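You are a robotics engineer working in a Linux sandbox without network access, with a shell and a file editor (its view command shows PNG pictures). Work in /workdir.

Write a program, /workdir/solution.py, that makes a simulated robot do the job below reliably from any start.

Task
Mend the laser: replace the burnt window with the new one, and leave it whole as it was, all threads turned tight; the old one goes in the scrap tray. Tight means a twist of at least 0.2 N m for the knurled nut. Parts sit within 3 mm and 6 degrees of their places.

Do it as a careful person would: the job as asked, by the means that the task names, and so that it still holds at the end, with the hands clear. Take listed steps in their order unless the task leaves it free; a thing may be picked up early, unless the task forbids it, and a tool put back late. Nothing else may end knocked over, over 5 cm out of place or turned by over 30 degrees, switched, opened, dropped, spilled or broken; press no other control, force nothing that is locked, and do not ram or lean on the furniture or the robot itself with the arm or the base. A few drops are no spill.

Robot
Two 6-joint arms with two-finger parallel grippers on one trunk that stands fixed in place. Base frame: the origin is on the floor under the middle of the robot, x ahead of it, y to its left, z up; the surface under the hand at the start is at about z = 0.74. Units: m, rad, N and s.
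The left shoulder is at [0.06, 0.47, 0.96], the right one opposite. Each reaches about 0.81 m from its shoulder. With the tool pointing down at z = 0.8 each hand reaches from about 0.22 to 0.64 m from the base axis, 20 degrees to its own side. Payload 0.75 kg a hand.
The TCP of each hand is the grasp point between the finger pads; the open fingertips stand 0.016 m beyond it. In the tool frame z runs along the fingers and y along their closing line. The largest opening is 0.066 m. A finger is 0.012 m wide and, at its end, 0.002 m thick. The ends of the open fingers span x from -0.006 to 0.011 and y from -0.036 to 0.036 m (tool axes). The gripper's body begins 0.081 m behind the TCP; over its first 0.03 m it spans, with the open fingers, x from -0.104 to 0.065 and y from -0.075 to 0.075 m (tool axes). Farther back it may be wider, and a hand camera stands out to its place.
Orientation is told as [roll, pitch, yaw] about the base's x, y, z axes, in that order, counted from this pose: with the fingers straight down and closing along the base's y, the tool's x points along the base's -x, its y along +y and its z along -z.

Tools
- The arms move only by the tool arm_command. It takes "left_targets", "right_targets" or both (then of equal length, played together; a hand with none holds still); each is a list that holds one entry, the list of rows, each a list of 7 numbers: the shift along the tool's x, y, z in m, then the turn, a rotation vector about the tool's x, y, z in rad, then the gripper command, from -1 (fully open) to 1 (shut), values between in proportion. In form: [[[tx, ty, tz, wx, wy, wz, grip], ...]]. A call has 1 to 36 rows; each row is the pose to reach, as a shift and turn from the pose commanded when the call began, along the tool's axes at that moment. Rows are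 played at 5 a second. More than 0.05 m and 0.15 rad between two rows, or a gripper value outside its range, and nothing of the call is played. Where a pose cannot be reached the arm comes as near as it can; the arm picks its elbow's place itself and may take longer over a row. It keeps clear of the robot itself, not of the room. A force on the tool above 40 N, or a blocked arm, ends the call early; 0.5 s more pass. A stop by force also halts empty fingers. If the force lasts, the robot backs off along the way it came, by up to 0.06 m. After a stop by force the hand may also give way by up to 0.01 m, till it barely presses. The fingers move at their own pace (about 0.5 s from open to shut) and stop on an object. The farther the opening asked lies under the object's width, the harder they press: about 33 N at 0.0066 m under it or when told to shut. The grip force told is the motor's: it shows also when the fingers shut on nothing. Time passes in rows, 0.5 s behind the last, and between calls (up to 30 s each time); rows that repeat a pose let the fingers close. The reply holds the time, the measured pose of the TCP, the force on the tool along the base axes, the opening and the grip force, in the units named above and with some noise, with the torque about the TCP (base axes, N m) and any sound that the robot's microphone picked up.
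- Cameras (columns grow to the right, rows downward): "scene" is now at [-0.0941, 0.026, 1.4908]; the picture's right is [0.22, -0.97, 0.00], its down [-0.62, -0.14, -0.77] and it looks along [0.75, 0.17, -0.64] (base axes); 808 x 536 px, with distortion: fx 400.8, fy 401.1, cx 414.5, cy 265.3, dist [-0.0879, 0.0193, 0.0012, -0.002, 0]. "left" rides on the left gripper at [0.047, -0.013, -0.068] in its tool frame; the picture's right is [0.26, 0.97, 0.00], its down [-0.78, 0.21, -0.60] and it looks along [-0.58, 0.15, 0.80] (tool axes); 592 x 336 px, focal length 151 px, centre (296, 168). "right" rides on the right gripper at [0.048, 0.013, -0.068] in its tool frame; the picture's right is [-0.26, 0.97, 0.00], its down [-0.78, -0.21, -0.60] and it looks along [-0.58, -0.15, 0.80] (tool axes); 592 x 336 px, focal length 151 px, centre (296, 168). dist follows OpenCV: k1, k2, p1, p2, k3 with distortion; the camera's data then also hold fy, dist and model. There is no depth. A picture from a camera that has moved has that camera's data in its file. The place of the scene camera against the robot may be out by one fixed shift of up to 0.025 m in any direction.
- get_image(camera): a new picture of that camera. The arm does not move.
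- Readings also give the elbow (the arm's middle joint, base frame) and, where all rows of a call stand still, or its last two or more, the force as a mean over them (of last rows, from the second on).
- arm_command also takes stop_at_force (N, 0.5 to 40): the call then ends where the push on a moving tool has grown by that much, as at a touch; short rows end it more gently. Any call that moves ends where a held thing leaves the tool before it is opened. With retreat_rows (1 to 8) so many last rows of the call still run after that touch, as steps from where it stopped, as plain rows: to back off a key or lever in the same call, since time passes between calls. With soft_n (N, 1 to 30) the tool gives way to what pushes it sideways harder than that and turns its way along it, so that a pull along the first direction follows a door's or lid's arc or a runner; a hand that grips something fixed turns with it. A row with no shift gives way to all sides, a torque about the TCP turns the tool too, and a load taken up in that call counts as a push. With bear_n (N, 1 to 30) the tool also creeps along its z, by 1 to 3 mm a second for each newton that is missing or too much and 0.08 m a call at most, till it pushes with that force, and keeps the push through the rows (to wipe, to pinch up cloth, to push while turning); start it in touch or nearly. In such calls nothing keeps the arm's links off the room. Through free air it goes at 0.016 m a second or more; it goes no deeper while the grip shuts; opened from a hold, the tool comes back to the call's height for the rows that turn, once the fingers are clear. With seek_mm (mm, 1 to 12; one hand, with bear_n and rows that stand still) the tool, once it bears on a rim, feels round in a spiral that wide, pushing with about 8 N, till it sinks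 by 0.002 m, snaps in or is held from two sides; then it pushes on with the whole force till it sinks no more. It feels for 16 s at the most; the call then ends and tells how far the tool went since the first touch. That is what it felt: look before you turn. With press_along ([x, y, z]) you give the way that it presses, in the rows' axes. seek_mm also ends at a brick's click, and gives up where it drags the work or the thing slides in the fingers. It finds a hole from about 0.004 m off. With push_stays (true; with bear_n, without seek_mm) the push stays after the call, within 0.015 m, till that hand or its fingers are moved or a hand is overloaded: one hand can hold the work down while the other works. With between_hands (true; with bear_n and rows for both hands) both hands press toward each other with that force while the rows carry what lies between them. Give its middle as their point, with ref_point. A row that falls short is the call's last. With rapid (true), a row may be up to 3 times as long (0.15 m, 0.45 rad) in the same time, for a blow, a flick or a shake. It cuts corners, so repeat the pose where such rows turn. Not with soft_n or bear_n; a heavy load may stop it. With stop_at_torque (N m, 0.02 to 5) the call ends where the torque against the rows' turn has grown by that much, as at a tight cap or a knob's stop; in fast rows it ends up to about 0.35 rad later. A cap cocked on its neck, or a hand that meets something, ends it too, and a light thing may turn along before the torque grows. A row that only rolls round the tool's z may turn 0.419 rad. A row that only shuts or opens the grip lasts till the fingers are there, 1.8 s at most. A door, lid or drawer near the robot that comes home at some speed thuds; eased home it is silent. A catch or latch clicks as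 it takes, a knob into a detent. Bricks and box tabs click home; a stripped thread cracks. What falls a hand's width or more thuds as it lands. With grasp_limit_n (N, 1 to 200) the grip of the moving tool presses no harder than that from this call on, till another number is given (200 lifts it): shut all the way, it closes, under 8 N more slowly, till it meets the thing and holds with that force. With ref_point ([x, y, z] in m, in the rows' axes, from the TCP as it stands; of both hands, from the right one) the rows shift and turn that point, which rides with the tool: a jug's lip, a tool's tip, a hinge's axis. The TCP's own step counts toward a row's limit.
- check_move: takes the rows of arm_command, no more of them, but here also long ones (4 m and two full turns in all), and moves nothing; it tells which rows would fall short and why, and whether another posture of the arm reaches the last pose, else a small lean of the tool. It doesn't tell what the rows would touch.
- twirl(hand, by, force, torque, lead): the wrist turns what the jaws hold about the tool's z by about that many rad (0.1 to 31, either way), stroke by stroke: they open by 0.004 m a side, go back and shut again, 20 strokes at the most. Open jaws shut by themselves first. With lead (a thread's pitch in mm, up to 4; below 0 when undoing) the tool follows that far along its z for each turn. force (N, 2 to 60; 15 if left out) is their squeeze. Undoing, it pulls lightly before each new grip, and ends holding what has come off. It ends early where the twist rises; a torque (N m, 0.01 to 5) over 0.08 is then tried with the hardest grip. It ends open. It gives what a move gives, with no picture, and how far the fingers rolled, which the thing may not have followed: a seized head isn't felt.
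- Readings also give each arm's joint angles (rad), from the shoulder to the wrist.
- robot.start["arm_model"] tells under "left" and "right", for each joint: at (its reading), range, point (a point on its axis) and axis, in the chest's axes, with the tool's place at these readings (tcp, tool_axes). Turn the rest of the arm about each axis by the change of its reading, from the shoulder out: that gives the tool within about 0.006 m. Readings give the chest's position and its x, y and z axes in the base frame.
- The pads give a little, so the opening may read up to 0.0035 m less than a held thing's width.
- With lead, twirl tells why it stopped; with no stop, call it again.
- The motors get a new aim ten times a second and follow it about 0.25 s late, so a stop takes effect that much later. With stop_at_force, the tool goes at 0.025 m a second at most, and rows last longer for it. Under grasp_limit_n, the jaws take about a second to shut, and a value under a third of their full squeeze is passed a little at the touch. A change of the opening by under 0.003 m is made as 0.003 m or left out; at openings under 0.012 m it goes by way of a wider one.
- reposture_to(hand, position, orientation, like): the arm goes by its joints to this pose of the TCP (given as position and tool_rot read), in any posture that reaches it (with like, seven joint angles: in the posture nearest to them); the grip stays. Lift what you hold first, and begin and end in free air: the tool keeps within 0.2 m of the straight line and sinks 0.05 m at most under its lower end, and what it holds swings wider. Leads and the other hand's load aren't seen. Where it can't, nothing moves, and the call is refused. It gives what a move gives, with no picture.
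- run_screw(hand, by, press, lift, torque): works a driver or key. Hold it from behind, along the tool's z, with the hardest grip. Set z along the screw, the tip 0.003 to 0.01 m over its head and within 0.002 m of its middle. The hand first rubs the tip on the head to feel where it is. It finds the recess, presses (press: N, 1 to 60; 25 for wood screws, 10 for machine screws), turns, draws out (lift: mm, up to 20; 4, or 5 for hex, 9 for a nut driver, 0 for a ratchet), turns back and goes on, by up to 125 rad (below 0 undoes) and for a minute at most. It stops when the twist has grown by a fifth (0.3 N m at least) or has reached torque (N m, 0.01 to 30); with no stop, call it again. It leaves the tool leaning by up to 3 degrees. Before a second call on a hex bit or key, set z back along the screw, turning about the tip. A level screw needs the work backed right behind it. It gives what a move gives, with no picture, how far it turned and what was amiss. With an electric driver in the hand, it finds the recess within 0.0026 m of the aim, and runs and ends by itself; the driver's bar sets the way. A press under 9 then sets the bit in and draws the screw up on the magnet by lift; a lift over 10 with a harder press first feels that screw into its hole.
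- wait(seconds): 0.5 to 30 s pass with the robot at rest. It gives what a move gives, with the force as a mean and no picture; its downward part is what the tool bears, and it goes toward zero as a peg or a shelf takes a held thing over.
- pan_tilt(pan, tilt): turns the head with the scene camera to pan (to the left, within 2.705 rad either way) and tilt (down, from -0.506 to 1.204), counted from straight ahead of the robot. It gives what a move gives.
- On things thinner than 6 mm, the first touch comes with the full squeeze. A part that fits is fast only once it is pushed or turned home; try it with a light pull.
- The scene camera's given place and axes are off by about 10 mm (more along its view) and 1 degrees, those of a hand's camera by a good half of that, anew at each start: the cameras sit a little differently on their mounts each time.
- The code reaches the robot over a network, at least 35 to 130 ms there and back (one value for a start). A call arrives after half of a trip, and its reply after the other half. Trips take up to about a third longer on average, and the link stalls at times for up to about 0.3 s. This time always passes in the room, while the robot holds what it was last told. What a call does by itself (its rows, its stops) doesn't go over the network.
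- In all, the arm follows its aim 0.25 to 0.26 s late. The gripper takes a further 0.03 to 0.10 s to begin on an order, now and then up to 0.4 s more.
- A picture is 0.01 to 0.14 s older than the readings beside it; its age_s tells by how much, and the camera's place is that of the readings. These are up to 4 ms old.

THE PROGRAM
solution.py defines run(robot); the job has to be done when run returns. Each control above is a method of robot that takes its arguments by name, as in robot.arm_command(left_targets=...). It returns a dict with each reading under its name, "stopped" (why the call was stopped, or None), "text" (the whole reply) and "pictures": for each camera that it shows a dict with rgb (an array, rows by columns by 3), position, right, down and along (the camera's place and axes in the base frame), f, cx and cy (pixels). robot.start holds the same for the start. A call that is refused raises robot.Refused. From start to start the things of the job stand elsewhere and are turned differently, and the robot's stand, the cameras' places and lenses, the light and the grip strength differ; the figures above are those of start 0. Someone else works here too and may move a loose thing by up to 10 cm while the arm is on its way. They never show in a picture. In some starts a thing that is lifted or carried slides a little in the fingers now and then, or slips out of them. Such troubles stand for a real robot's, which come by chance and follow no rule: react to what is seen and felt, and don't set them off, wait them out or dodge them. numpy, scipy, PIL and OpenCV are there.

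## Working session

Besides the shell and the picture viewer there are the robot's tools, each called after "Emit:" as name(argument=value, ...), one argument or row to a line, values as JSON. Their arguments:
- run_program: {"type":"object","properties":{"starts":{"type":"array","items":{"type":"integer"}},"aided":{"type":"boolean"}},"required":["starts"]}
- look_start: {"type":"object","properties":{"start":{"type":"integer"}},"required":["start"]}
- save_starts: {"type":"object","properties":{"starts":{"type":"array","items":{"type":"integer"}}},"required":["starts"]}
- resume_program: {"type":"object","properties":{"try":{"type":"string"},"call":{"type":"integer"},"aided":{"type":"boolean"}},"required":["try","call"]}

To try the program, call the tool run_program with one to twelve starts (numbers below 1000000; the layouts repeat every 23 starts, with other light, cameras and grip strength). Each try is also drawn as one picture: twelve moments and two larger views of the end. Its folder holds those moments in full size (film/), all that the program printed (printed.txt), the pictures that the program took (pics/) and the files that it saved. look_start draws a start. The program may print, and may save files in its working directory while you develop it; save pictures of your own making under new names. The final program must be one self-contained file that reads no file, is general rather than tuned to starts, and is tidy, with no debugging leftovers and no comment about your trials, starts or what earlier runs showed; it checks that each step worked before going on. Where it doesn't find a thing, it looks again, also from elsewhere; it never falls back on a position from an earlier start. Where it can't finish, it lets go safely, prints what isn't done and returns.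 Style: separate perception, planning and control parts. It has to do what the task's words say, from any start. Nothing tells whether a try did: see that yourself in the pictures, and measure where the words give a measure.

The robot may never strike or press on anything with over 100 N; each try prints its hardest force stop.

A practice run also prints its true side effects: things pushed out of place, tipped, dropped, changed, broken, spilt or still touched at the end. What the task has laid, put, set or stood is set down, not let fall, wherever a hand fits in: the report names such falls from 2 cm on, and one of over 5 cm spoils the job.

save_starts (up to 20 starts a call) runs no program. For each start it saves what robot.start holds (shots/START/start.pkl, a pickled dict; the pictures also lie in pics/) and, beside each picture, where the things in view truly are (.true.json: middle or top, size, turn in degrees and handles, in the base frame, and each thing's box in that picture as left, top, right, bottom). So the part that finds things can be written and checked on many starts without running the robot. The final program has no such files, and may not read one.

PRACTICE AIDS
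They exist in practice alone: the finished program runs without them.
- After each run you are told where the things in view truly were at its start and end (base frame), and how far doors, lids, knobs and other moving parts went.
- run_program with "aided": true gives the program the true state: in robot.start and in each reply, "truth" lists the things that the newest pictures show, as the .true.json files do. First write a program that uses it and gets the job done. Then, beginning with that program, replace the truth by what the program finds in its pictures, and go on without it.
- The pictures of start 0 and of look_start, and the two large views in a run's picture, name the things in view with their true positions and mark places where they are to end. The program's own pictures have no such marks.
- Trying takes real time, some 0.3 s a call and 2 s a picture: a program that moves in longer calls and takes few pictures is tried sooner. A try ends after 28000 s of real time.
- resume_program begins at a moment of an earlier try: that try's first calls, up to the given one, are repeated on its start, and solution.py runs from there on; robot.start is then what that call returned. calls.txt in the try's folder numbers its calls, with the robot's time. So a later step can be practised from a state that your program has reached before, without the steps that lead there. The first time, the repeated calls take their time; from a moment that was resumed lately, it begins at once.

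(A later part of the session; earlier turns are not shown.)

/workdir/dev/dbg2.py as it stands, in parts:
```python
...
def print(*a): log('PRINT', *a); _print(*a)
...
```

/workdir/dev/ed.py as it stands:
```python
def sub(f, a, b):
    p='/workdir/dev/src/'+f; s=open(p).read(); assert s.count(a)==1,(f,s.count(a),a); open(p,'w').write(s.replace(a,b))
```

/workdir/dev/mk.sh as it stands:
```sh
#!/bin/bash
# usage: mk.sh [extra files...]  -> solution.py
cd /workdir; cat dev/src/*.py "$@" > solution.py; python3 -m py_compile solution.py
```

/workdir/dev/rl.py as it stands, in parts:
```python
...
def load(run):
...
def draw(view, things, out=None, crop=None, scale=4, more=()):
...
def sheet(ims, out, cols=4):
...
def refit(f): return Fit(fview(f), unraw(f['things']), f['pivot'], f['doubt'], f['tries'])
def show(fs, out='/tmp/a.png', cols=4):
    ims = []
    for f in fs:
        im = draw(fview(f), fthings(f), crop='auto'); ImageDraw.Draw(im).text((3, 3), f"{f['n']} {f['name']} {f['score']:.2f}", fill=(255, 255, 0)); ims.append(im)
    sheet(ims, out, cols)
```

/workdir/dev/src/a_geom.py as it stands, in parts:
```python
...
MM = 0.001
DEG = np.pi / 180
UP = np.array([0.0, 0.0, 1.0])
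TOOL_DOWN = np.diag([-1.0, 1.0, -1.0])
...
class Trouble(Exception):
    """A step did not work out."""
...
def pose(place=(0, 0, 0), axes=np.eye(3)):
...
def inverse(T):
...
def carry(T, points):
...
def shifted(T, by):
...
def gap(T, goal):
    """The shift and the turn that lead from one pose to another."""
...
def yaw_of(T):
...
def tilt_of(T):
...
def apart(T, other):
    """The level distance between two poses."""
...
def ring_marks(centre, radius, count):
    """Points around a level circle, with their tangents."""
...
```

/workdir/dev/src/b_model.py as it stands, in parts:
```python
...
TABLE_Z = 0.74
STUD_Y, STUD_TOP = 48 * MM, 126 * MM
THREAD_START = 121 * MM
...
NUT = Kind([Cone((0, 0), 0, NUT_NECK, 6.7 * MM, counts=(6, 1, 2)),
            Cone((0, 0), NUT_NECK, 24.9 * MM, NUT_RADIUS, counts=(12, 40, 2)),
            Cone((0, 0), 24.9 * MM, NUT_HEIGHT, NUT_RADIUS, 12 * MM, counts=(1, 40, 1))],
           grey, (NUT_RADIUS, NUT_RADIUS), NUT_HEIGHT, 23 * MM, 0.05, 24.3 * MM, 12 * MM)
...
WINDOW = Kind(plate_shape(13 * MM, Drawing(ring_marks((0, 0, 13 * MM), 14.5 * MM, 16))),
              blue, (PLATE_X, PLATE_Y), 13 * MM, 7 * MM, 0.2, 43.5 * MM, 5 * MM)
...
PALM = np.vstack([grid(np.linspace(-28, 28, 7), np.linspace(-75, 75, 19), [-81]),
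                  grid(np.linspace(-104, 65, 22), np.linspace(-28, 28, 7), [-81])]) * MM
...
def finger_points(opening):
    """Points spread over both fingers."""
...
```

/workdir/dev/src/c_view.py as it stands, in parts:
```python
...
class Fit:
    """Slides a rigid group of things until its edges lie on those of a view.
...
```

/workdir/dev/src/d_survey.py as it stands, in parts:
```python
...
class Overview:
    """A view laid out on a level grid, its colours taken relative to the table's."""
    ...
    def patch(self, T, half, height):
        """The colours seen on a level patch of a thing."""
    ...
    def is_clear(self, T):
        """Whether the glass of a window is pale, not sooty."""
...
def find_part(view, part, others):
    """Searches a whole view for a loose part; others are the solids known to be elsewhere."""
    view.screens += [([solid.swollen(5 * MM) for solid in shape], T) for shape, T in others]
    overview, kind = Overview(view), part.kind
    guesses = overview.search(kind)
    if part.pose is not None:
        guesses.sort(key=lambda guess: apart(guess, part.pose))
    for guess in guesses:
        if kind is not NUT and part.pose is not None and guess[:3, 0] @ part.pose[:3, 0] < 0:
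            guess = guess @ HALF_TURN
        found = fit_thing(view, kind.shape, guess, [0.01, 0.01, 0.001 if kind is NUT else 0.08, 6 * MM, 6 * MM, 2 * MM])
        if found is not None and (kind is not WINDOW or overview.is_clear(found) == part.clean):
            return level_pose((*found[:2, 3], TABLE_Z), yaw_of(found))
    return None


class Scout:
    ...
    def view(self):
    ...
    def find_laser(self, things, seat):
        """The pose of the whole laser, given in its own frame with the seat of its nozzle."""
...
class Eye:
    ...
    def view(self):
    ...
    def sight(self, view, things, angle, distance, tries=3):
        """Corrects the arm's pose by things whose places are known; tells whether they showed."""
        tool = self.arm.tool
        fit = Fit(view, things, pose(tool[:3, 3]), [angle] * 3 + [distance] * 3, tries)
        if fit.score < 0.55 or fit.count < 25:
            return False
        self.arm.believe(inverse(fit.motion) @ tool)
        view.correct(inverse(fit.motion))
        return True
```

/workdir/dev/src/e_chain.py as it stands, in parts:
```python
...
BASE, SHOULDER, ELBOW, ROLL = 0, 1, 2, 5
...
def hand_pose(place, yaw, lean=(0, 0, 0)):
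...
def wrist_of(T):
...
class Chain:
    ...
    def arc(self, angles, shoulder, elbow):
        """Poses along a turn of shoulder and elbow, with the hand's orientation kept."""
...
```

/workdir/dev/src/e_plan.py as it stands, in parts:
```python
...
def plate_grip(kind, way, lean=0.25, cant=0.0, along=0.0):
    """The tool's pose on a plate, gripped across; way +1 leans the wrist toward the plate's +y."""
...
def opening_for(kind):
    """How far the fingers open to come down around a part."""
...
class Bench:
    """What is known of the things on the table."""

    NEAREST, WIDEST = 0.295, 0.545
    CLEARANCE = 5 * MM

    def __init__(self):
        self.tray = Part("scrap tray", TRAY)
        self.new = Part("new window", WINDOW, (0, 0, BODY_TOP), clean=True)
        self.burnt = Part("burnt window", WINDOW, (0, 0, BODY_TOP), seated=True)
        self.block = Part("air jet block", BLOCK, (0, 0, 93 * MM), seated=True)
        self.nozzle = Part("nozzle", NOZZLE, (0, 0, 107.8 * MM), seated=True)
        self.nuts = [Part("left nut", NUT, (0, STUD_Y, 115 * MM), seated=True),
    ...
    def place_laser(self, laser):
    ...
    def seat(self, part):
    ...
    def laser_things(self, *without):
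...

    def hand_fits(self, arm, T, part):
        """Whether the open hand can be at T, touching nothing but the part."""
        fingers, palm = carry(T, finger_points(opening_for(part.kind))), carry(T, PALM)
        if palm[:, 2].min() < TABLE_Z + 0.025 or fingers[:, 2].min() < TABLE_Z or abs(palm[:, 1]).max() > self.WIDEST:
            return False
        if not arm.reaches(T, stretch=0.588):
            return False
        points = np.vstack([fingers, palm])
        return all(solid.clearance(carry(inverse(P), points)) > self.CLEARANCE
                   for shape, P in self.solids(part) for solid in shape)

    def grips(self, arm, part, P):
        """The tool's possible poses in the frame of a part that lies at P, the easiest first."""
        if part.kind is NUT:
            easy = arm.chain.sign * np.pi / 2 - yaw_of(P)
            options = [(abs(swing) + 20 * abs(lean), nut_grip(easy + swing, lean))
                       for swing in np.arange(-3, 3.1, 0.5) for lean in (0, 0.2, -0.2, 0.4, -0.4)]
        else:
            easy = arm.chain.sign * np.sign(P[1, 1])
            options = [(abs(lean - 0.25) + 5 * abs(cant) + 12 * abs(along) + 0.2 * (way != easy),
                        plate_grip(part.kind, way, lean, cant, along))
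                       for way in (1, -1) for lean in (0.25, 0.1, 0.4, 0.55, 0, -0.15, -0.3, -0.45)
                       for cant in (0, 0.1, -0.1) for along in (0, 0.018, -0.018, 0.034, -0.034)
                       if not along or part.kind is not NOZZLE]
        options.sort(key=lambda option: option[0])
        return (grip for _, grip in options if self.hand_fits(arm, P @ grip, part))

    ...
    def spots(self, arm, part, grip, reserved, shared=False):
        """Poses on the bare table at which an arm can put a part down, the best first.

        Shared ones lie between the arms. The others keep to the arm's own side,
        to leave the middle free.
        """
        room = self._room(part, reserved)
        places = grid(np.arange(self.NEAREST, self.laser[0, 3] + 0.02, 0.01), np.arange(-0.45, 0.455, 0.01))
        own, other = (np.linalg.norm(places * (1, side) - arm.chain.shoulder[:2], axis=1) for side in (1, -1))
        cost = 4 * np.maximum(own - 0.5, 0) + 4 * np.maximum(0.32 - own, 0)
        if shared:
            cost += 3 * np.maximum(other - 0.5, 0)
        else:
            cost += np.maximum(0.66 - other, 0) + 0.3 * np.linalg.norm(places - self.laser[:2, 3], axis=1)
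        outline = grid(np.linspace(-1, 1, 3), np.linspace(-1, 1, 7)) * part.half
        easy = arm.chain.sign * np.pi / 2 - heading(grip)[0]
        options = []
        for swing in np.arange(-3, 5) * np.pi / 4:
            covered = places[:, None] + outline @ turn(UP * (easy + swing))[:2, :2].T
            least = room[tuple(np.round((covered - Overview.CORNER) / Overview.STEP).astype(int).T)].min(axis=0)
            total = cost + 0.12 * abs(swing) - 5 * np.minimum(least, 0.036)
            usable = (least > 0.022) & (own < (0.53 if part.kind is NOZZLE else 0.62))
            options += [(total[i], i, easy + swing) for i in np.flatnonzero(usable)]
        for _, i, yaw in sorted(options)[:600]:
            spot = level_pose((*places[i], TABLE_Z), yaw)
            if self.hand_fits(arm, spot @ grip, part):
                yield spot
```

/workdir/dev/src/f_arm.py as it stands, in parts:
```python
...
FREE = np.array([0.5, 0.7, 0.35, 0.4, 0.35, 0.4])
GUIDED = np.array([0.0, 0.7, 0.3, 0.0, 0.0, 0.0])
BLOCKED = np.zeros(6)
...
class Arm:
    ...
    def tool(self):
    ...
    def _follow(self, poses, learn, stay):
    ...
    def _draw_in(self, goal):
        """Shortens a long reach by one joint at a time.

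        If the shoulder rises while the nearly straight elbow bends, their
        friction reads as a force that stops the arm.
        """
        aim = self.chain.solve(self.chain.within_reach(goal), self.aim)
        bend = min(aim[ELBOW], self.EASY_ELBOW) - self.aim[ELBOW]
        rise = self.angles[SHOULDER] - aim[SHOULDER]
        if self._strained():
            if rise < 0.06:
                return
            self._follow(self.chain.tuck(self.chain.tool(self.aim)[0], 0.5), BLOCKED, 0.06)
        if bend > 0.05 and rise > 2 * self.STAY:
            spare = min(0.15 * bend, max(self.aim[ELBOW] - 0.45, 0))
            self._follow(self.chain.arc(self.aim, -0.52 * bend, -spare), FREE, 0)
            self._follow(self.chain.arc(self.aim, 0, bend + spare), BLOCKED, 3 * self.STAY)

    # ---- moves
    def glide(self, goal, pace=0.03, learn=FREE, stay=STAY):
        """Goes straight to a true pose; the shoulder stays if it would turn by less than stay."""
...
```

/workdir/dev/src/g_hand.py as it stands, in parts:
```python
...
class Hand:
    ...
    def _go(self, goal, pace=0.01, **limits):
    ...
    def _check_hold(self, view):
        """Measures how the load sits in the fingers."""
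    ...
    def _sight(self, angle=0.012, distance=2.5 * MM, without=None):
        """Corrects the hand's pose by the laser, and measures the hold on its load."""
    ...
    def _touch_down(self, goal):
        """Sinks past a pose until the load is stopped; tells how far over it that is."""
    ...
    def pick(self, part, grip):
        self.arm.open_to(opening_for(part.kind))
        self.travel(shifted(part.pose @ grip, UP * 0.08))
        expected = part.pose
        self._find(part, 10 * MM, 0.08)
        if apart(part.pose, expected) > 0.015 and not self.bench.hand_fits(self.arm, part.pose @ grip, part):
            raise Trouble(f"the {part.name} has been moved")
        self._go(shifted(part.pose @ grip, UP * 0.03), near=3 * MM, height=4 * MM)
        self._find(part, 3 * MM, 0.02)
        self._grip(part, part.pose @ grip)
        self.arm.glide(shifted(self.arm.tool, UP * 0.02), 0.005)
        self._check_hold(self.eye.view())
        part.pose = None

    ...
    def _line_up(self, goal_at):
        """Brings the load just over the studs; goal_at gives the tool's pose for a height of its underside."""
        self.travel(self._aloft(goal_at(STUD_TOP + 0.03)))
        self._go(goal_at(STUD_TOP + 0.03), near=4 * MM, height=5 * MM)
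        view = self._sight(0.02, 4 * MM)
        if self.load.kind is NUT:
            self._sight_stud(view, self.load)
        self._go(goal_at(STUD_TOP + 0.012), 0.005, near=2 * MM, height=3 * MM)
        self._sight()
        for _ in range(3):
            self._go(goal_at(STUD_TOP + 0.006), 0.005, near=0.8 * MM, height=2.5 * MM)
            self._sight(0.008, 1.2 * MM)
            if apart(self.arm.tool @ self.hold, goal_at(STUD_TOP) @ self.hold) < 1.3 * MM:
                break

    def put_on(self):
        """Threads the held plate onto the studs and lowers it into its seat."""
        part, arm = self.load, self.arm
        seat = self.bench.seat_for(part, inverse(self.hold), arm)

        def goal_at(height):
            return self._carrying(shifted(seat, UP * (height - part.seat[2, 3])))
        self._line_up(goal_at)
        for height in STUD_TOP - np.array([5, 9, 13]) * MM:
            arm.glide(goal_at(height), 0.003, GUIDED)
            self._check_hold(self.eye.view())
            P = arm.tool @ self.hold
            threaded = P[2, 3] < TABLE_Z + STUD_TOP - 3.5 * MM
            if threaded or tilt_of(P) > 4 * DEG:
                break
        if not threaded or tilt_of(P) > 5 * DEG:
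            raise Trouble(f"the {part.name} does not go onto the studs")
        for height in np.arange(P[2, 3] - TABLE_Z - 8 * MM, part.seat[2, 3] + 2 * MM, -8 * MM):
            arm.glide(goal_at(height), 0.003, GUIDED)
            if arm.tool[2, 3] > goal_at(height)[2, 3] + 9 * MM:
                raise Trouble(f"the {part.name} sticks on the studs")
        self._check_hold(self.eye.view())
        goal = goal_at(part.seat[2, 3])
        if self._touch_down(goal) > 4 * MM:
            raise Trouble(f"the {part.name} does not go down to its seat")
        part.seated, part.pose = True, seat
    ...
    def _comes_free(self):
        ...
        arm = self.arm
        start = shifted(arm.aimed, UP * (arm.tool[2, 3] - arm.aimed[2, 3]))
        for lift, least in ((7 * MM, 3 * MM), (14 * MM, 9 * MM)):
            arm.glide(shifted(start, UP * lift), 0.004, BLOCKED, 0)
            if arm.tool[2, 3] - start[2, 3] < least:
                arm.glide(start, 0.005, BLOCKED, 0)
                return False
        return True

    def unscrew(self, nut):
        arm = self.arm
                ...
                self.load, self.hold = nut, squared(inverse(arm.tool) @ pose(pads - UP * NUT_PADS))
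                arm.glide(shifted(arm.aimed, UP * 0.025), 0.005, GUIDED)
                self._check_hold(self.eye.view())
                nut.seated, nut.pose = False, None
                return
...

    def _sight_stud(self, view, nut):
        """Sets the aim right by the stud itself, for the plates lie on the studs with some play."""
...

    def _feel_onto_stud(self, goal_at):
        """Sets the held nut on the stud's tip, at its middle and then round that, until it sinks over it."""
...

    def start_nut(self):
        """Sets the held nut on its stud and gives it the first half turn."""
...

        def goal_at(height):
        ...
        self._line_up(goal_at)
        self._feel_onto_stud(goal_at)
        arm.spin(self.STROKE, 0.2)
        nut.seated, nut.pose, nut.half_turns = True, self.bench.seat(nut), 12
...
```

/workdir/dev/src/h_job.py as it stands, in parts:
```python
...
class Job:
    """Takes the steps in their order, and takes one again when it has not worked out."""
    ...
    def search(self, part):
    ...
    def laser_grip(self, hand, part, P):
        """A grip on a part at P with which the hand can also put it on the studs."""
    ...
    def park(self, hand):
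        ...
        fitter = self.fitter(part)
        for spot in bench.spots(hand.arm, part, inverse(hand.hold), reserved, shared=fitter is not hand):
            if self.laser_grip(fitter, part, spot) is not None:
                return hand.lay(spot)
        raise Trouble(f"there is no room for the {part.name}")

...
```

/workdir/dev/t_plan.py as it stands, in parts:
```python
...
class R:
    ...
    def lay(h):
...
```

```bash
cd /workdir; cat > /tmp/e.py <<'E'
exec(open('/workdir/dev/ed.py').read())
# --- nut pull test
sub('g_hand.py','''        for lift, least in ((7 * MM, 3 * MM), (14 * MM, 9 * MM)):
            arm.glide(shifted(start, UP * lift), 0.004, BLOCKED, 0)
            if arm.tool[2, 3] - start[2, 3] < least:
                arm.glide(start, 0.005, BLOCKED, 0)
                return False
        return True
''','''        arm.glide(shifted(start, UP * 7 * MM), 0.004, BLOCKED, 0)
        if arm.tool[2, 3] - start[2, 3] > 1.8 * MM:
            return True
        arm.glide(start, 0.005, BLOCKED, 0)
        return False
''')
sub('g_hand.py','''                arm.glide(shifted(arm.aimed, UP * 0.025), 0.005, GUIDED)
                self._check_hold(self.eye.view())
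                nut.seated''','''                arm.glide(shifted(arm.aimed, UP * 0.03), 0.004, GUIDED)
                self._check_hold(self.eye.view())
                nut.seated''')
# --- line up and pecks
sub('g_hand.py','''        view = self._sight(0.02, 4 * MM)
        if self.load.kind is NUT:
            self._sight_stud(view, self.load)
        self._go(goal_at(STUD_TOP + 0.012), 0.005, near=2 * MM, height=3 * MM)
        self._sight()
        for _ in range(3):
            self._go(goal_at(STUD_TOP + 0.006), 0.005, near=0.8 * MM, height=2.5 * MM)
            self._sight(0.008, 1.2 * MM)
            if apart(self.arm.tool @ self.hold, goal_at(STUD_TOP) @ self.hold) < 1.3 * MM:
                break
''','''        if self.load.kind is NUT:
            self._sight_stud(self._sight(0.02, 4 * MM), self.load)
        else:
            self._check_hold(self.eye.view())
        self._go(goal_at(STUD_TOP + 0.012), 0.005, near=2 * MM, height=3 * MM)
        self._sight(0.015, 3 * MM)
        self._go(goal_at(STUD_TOP + 0.006), 0.005, near=1.2 * MM, height=2.5 * MM)
        self._sight(0.008, 1.2 * MM)

    def _landings(self, goal_at):
        """Yields the aims for setting the load on the studs' tips: their middle, then round that.

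        Before each one the load hangs just over the tips. Where it has come
        down beside its aim, the next aim allows for that.
        """
        arm, name = self.arm, self.load.name
        around, drift = ring_marks((0, 0, 0), 1.3 * MM, 6)[0], np.zeros(3)
        for aside in (*np.zeros((3, 3)), *around[::2], *around[1::2]):
            def aim_at(height, by=aside - drift):
                return shifted(goal_at(height), by)
            self._go(aim_at(STUD_TOP + 3.5 * MM), 0.003, near=0.7 * MM, height=2 * MM)
            yield aim_at
            drift = drift + 0.5 * (gap(goal_at(STUD_TOP) @ self.hold, arm.tool @ self.hold)[0] - aside) * (1, 1, 0)
            arm.glide(aim_at(STUD_TOP + 5 * MM), 0.004, BLOCKED)
        raise Trouble(f"the {name} does not go onto the studs")
''')
sub('g_hand.py','''        for height in STUD_TOP - np.array([5, 9, 13]) * MM:
            arm.glide(goal_at(height), 0.003, GUIDED)
            self._check_hold(self.eye.view())
            P = arm.tool @ self.hold
            threaded = P[2, 3] < TABLE_Z + STUD_TOP - 3.5 * MM
            if threaded or tilt_of(P) > 4 * DEG:
                break
        if not threaded or tilt_of(P) > 5 * DEG:
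            raise Trouble(f"the {part.name} does not go onto the studs")
''','''        for aim_at in self._landings(goal_at):
            arm.glide(aim_at(STUD_TOP - 4 * MM), 0.002, GUIDED)
            if arm.tool[2, 3] > aim_at(STUD_TOP - 4.5 * MM)[2, 3]:
                arm.glide(aim_at(STUD_TOP - 9 * MM), 0.003, BLOCKED)
            self._sight(0.008, 1.2 * MM)
            P = arm.tool @ self.hold
            if P[2, 3] < TABLE_Z + STUD_TOP - 3.5 * MM and tilt_of(P) < 4 * DEG:
                break
''')
s=open('/workdir/dev/src/g_hand.py').read()
a=s.index('    def _feel_onto_stud'); b=s.index('    def start_nut')
s=s[:a]+s[b:]; open('/workdir/dev/src/g_hand.py','w').write(s)
sub('g_hand.py','''        self._feel_onto_stud(goal_at)
''','''        for aim_at in self._landings(goal_at):
            arm.glide(aim_at(STUD_TOP - 3 * MM), 0.0015, BLOCKED, 0.04)
            self._touch_down(aim_at(THREAD_START))
            self._sight(0.008, 1.5 * MM)
            P = arm.tool @ self.hold
            if P[2, 3] < TABLE_Z + THREAD_START + 2.5 * MM and apart(P, self.bench.seat(nut)) < 3.5 * MM:
                break
''')
sub('d_survey.py','fit.count < 25','fit.count < 15')
# --- hand_fits
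sub('e_plan.py','''    def hand_fits(self, arm, T, part):
        """Whether the open hand can be at T, touching nothing but the part."""
        fingers, palm = carry(T, finger_points(opening_for(part.kind))), carry(T, PALM)
        if palm[:, 2].min() < TABLE_Z + 0.025 or fingers[:, 2].min() < TABLE_Z or abs(palm[:, 1]).max() > self.WIDEST:
            return False
''','''    def hand_fits(self, arm, part, P, grip):
        """Whether the open hand can be around a part that lies at P, touching nothing else."""
        T = P @ grip
        fingers, palm = carry(T, finger_points(opening_for(part.kind))), carry(T, PALM)
        if fingers[:, 2].min() < min(TABLE_Z, P[2, 3]) or (palm < self.AIRSPACE[0]).any() or (palm > self.AIRSPACE[1]).any():
            return False
''')
sub('e_plan.py','''    NEAREST, WIDEST = 0.295, 0.545
''','''    NEAREST = 0.295
    AIRSPACE = np.array([(0.19, -0.545, TABLE_Z + 0.025), (0.66, 0.545, 2)])
''')
sub('e_plan.py','self.hand_fits(arm, P @ grip, part))','self.hand_fits(arm, part, P, grip))')
sub('e_plan.py','self.hand_fits(arm, spot @ grip, part):','self.hand_fits(arm, part, spot, grip):')
sub('g_hand.py','self.bench.hand_fits(self.arm, part.pose @ grip, part)','self.bench.hand_fits(self.arm, part, part.pose, grip)')
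sub('e_plan.py','4 * np.maximum(0.32 - own, 0)','4 * np.maximum(0.34 - own, 0)')
# --- low zig-zag
sub('f_arm.py','''        if bend > 0.05 and rise > 2 * self.STAY:
            spare = min(0.15 * bend, max(self.aim[ELBOW] - 0.45, 0))
            self._follow(self.chain.arc(self.aim, -0.52 * bend, -spare), FREE, 0)
            self._follow(self.chain.arc(self.aim, 0, bend + spare), BLOCKED, 3 * self.STAY)
''','''        count = 1 + int(bend / 0.2)
        for part in [bend / count] * count if bend > 0.05 and rise > 2 * self.STAY else ():
            spare = min(0.15 * part, max(self.aim[ELBOW] - 0.45, 0))
            self._follow(self.chain.arc(self.aim, -0.52 * part, -spare), FREE, 0)
            self._follow(self.chain.arc(self.aim, 0, part + spare), BLOCKED, 3 * self.STAY)
''')
E
python3 /tmp/e.py; cat dev/t_plan.py; python3 - <<'E'
exec(open('/workdir/dev/rl.py').read())
# palm extent in the grip that met the body
T=hand_pose((0.3006,0.022,0.7664),np.pi,(0,0,0)); T=pose(T[:3,3],Rotation.from_euler('xyz',np.radians([1.2,12.7,179.4])).as_matrix()@TOOL_DOWN)
p=carry(T,PALM); print(p.min(0),p.max(0),wrist_of(T))
T=pose((0.295,0,0.74))@plate_grip(WINDOW,1); p=carry(T,PALM); print(p.min(0),p.max(0),wrist_of(T))
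E
```

```text
import sys; sys.path.insert(0,'/workdir')
from solution import *
import pickle, time
np.set_printoptions(precision=0, suppress=True, linewidth=200)
class R:
    def __init__(s,L):
        s.start=pickle.load(open(f'/workdir/shots/{L}/start.pkl','rb')); s.d=pickle.load(open(f'/workdir/surv/{L}.pkl','rb'))
    def get_image(s,camera): return dict(pictures=dict(scene=s.d['pic']))
    def pan_tilt(s,**k): pass
rng=np.random.default_rng(int(sys.argv[1]) if len(sys.argv)>1 else 0)
D=lambda T: f'{T[:2,3]*1000}{yaw_of(T)/DEG:.0f}'
for L in range(23):
    t=time.time(); r=R(L); j=Job(r); b=j.bench
    tr={t['name']:t for t in r.d['truth'] if 'centre' in t}
    b.place_laser(j.scout.find_laser(b.laser_things(), b.nozzle.seat))
    sh=pose((*(np.array(tr['copper nozzle']['centre'][:2])-b.laser[:2,3]),0)); b.place_laser(sh@b.laser); j.scout.error=sh@j.scout.error
    for h in j.hands: h.arm.twist=turn(rng.normal(size=3)*2.3*DEG); h.rest=lambda: None
    j.views=lambda: iter([j.survey()])
    s=f'{L}'
    for p in (b.tray,b.new):
        j.search(p); s+=f' e{(p.pose[:2,3]-tr[p.name]["centre"][:2])*1000}' if p.name in tr else ''
    def lay(h):
        def f(spot): h.load.pose=spot; h.load=None
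        return f
    for h in j.hands: h.lay=lay(h)
    try:
        def pick(h):
            def f(p,g):
                global s
                h.load=p; h.hold=inverse(g); s+=f' | {h.arm.side[0]} {D(p.pose)} lean{(g[:3,:3].T@-UP)[:2]*100} al{g[1,3]*1000:.0f}'; p.pose=None
            return f
        for h in j.hands: h.pick=pick(h)
        j.lay_ready(b.new); j.survey(); s+=' >'
        for p in (*b.nuts,b.nozzle,b.block):
            h=j.fitter(p); h.load=p; h.hold=inverse(nut_grip(0) if p.kind is NUT else plate_grip(p.kind,h.sign)); p.seated=False; p.pose=None
            j.park(h); s+=f' {h.arm.side[0]}{D(p.pose)}'
        b.burnt.seated=False; b.burnt.pose=b.tray.pose
        j.fetch(b.new)
    except Trouble as e: s+=f' TROUBLE {e}'
    print(s, f'{time.time()-t:.0f}s')
[ 0.18 -0.05  0.82] [0.35 0.1  0.86] [0.26 0.03 0.96]
[ 0.22 -0.04  0.81] [0.37 0.13 0.85] [0.29 0.06 0.95]
```

```bash
cd /workdir; sed -i 's/(0.19, -0.545, TABLE_Z + 0.025)/(0.205, -0.545, TABLE_Z + 0.025)/' dev/src/e_plan.py; dev/mk.sh; timeout 550 python3 dev/t_plan.py 2>&1 | cut -c1-220; dev/mk.sh dev/dbg.py dev/dbg2.py
```

```text
0 e[-6.  6.] e[ 6. -1.] | r [ 556. -144.]-45 lean[15. -0.] al1 > l[385. 140.]90 r[ 375. -120.]-90 l[335. 300.]0 l[315. 140.]0 | l [295. -30.]-180 lean[-25.  -0.] al-7 5s
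1 e[-7. -2.] e[6. 0.] | r [ 509. -221.]-5 lean[-25.  -0.] al-7 > l[385. 140.]90 r[ 355. -130.]-90 l[325. 310.]0 l[315. 140.]0 | l [295. -30.]-0 lean[-25.   0.] al7 5s
2 e[1. 5.] e[-1.  1.] | r [ 321. -172.]-33 lean[-25.   0.] al7 TROUBLE there is no room for the new window 29s
3 e[-4.  6.] e[1. 0.] | r [ 497. -104.]-81 lean[-0. 10.] al14 > l[445. 440.]90 r[ 375. -120.]-90 l[335. 300.]0 l[335. 140.]0 | l [295. -30.]-0 lean[-25.   0.] al7 5s
4 e[-3. -3.] e[ 4. -2.] | r [ 443. -180.]-46 lean[-25.   0.] al7 > l[385. 140.]90 r[ 375. -120.]-90 l[335. 300.]0 l[315. 140.]0 | l [295. -30.]-180 lean[-25.  -0.] al-7 4s
5 e[-4.  6.] e[ 5. -2.] | r [ 425. -213.]54 lean[-25.  -0.] al-7 > l[425. 240.]90 l[365. 260.]90 l[305. 150.]0 l[385. 110.]0 | l [295. -30.]-0 lean[-25.   0.] al7 4s
6 e[-0.  7.] e[ 3. -2.] | r [536. -62.]-87 lean[-39.  -0.] al-9 > l[395. 220.]90 l[385. 280.]90 l[305. 150.]0 l[385. 100.]0 | l [295. -30.]-0 lean[-25.   0.] al7 5s
7 e[-4. -4.] e[1. 2.] | r [ 510. -221.]-61 lean[-25.   0.] al7 > l[385. 140.]90 r[ 375. -120.]-90 l[335. 300.]0 l[315. 140.]0 | l [295. -30.]-180 lean[-25.  -0.] al-7 5s
8 e[-3.  7.] e[ 1. -1.] | r [518. -36.]71 lean[-25.  10.] al7 > l[345. 410.]90 l[355.   0.]90 l[335. 300.]0 l[335. 140.]0 | l [295. -30.]-180 lean[-25.   0.] al7 6s
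9 e[-4. -3.] e[ 1. -1.] > l[385. 140.]90 r[ 345. -200.]-90 l[335. 300.]0 l[315. 130.]0 | l [341. -83.]13 lean[-39.   0.] al9 5s
10 e[-1. -4.] e[ 2. -1.] | r [ 329. -260.]35 lean[-25.  -0.] al-7 > l[385. 140.]90 r[ 455. -180.]-90 l[335. 300.]0 l[315. 140.]0 | l [295. -30.]-0 lean[-25.   0.] al7 5s
Traceback (most recent call last):
  File "/workdir/dev/t_plan.py", line 21, in <module>
    j.search(p); s+=f' e{(p.pose[:2,3]-tr[p.name]["centre"][:2])*1000}' if p.name in tr else ''
    ~~~~~~~~^^^
  File "/workdir/solution.py", line 1707, in search
    raise Trouble(f"the {part.name} is nowhere to be seen")
solution.Trouble: the new window is nowhere to be seen
```

```bash
cd /workdir; cat > /tmp/t1.py <<'E'
exec(open('/workdir/dev/rl.py').read())
class R:
    def __init__(s,L):
        s.start=pickle.load(open(f'/workdir/shots/{L}/start.pkl','rb')); s.d=pickle.load(open(f'/workdir/surv/{L}.pkl','rb'))
    def get_image(s,camera): return dict(pictures=dict(scene=s.d['pic']))
    def pan_tilt(s,**k): pass
r=R(11); j=Job(r); b=j.bench
tr={t['name']:t for t in r.d['truth'] if 'centre' in t}
b.place_laser(j.scout.find_laser(b.laser_things(), b.nozzle.seat))
v=j.scout.view(); o=Overview(v); print(tr['new window'])
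ims=[]
for g in o.search(WINDOW):
    f=Fit(v,[(WINDOW.shape,g)],g,[0.01, 0.01, 0.08, 6 * MM, 6 * MM, 2 * MM]); P=f.motion@g
    print(g[:3,3],yaw_of(g)/DEG,f.score,f.count,o.is_clear(P),np.median(o.patch(P,(6*MM,6*MM),0.013)[:,2]))
    ims.append(draw(v,[(WINDOW.shape,P)],crop='auto'))
sheet(ims,'/tmp/a.png')
E
python3 /tmp/t1.py
```

```text
{'name': 'new window', 'centre': [0.389, -0.183, 0.75], 'size': [0.12, 0.044, 0.013], 'yaw': -59.0, 'tilt': 3, 'foot_top_z': [0.74, 0.76]}
[ 0.39 -0.16  0.74] 29.999999999999996 0.5316068165908806 159 True 0.21370316
```

View /tmp/a.png

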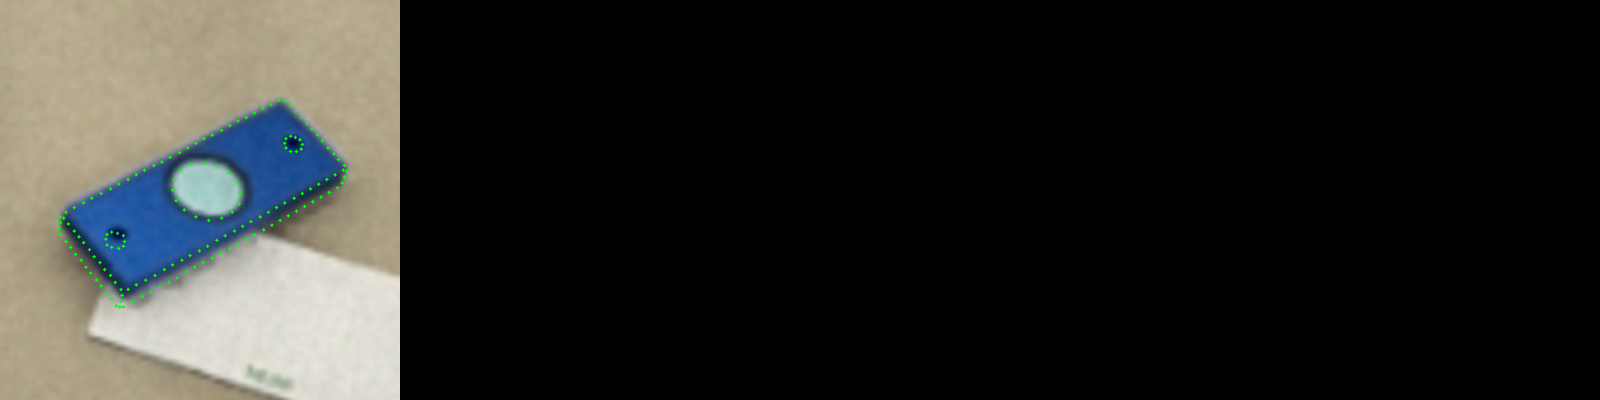

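```bash
cd /workdir; cat > /tmp/e.py <<'E'
exec(open('/workdir/dev/ed.py').read())
sub('d_survey.py','''guess, [0.01, 0.01, 0.001 if kind is NUT else 0.08, 6 * MM, 6 * MM, 2 * MM])''','''guess, [0.04, 0.06, 0.001 if kind is NUT else 0.08, 6 * MM, 6 * MM, 4 * MM], 6)''')
sub('h_job.py','''        for spot in bench.spots(hand.arm, part, inverse(hand.hold), reserved, shared=fitter is not hand):
            if self.laser_grip(fitter, part, spot) is not None:
                return hand.lay(spot)
''','''        for kept in (reserved, []):
            for spot in bench.spots(hand.arm, part, inverse(hand.hold), kept, shared=fitter is not hand):
                if self.laser_grip(fitter, part, spot) is not None:
                    return hand.lay(spot)
''')
E
python3 /tmp/e.py; dev/mk.sh; sed -i 's/^for L in range(23):/for L in (map(int,sys.argv[2].split(",")) if len(sys.argv)>2 else range(23)):/' dev/t_plan.py; timeout 550 python3 dev/t_plan.py 0 2,11,12,13,14,15,16,17,18,19,20,21,22 2>&1 | cut -c1-220; dev/mk.sh dev/dbg.py dev/dbg2.py
```

```text
2 e[7. 3.] e[-1.  1.] | r [ 321. -172.]-33 lean[-25.   0.] al7 > l[355. 310.]90 r[ 435. -140.]-90 l[395. 430.]-45 l[295. 210.]0 | l [295.  50.]-180 lean[-25.  -0.] al-7 27s
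11 e[-1.  4.] e[3. 0.] | r [ 392. -183.]32 lean[-25.  -0.] al-7 > l[445. 440.]90 r[ 445. -300.]-90 l[335. 300.]0 l[335. 140.]0 | l [295. -30.]-0 lean[-25.   0.] al7 4s
12 e[-1.  2.] e[ 5. -1.] | r [ 547. -179.]-21 lean[-25.  -0.] al-7 > l[385. 140.]90 r[ 375. -120.]-90 l[335. 300.]0 l[315. 140.]0 | l [295. -30.]-0 lean[-25.   0.] al7 5s
13 e[2. 3.] e[ 1. -1.] | r [ 404. -288.]-2 lean[-25.  -0.] al-7 > l[445. 440.]90 r[ 375. -120.]-90 l[335. 310.]0 l[335. 140.]0 | l [295. -30.]-0 lean[-25.   0.] al7 5s
14 e[-4.  4.] e[ 7. -1.] | r [556. -62.]-7 lean[-39.  -0.] al-9 > l[395. 220.]90 l[385. 280.]90 l[305. 150.]0 l[385. 100.]0 | l [295. -30.]-0 lean[-25.   0.] al7 4s
15 e[ 1. -0.] e[ 2. -1.] | r [ 425. -188.]-76 lean[-25.  -0.] al-7 > l[445. 440.]90 r[ 375. -120.]-90 l[335. 310.]0 l[335. 140.]0 | l [295. -30.]-0 lean[-25.   0.] al7 5s
16 e[-4.  3.] e[ 5. -3.] | r [ 310. -220.]53 lean[-25.  -0.] al-7 > l[385. 140.]90 r[ 375. -120.]-90 l[335. 300.]0 l[315. 140.]0 | l [295. -30.]-0 lean[-25.   0.] al7 5s
17 e[-1.  4.] e[ 3. -1.] | r [324. -64.]24 lean[-25.  -0.] al-7 > l[365. 140.]90 r[ 435. -140.]-90 l[385. 430.]-45 l[325. 260.]0 | l [295.  90.]-0 lean[-25.   0.] al7 25s
18 e[-0.  3.] e[ 2. -1.] | r [ 304. -157.]-45 lean[-25.   0.] al7 > l[385. 140.]90 r[ 345. -240.]-90 l[335. 320.]0 l[315. 150.]0 | l [295. -10.]-180 lean[-25.  -0.] al-7 5s
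19 e[1. 4.] e[ 0. -0.] > l[385. 140.]90 r[ 375. -120.]-90 l[335. 320.]0 l[315. 150.]0 | l [292. -16.]31 lean[-25.  -0.] al11 4s
20 e[-0.  3.] e[ 1. -1.] > l[295.  50.]45 l[345. 440.]90 l[335. 330.]0 l[335. 170.]0 | l [313. -14.]-48 lean[-25.   0.] al-11 5s
21 e[-2.  5.] e[ 4. -3.] > l[385. 270.]90 l[385. 330.]90 l[385. 150.]0 l[305. 160.]0 | l [337.  -4.]-31 lean[-25.   0.] al7 5s
22 e[1. 5.] e[ 7. -4.] | r [ 445. -298.]45 lean[-25.  -0.] al-7 > l[445. 440.]90 r[ 375. -120.]-90 l[335. 300.]0 l[335. 140.]0 | l [295. -30.]-0 lean[-25.   0.] al7 5s
```

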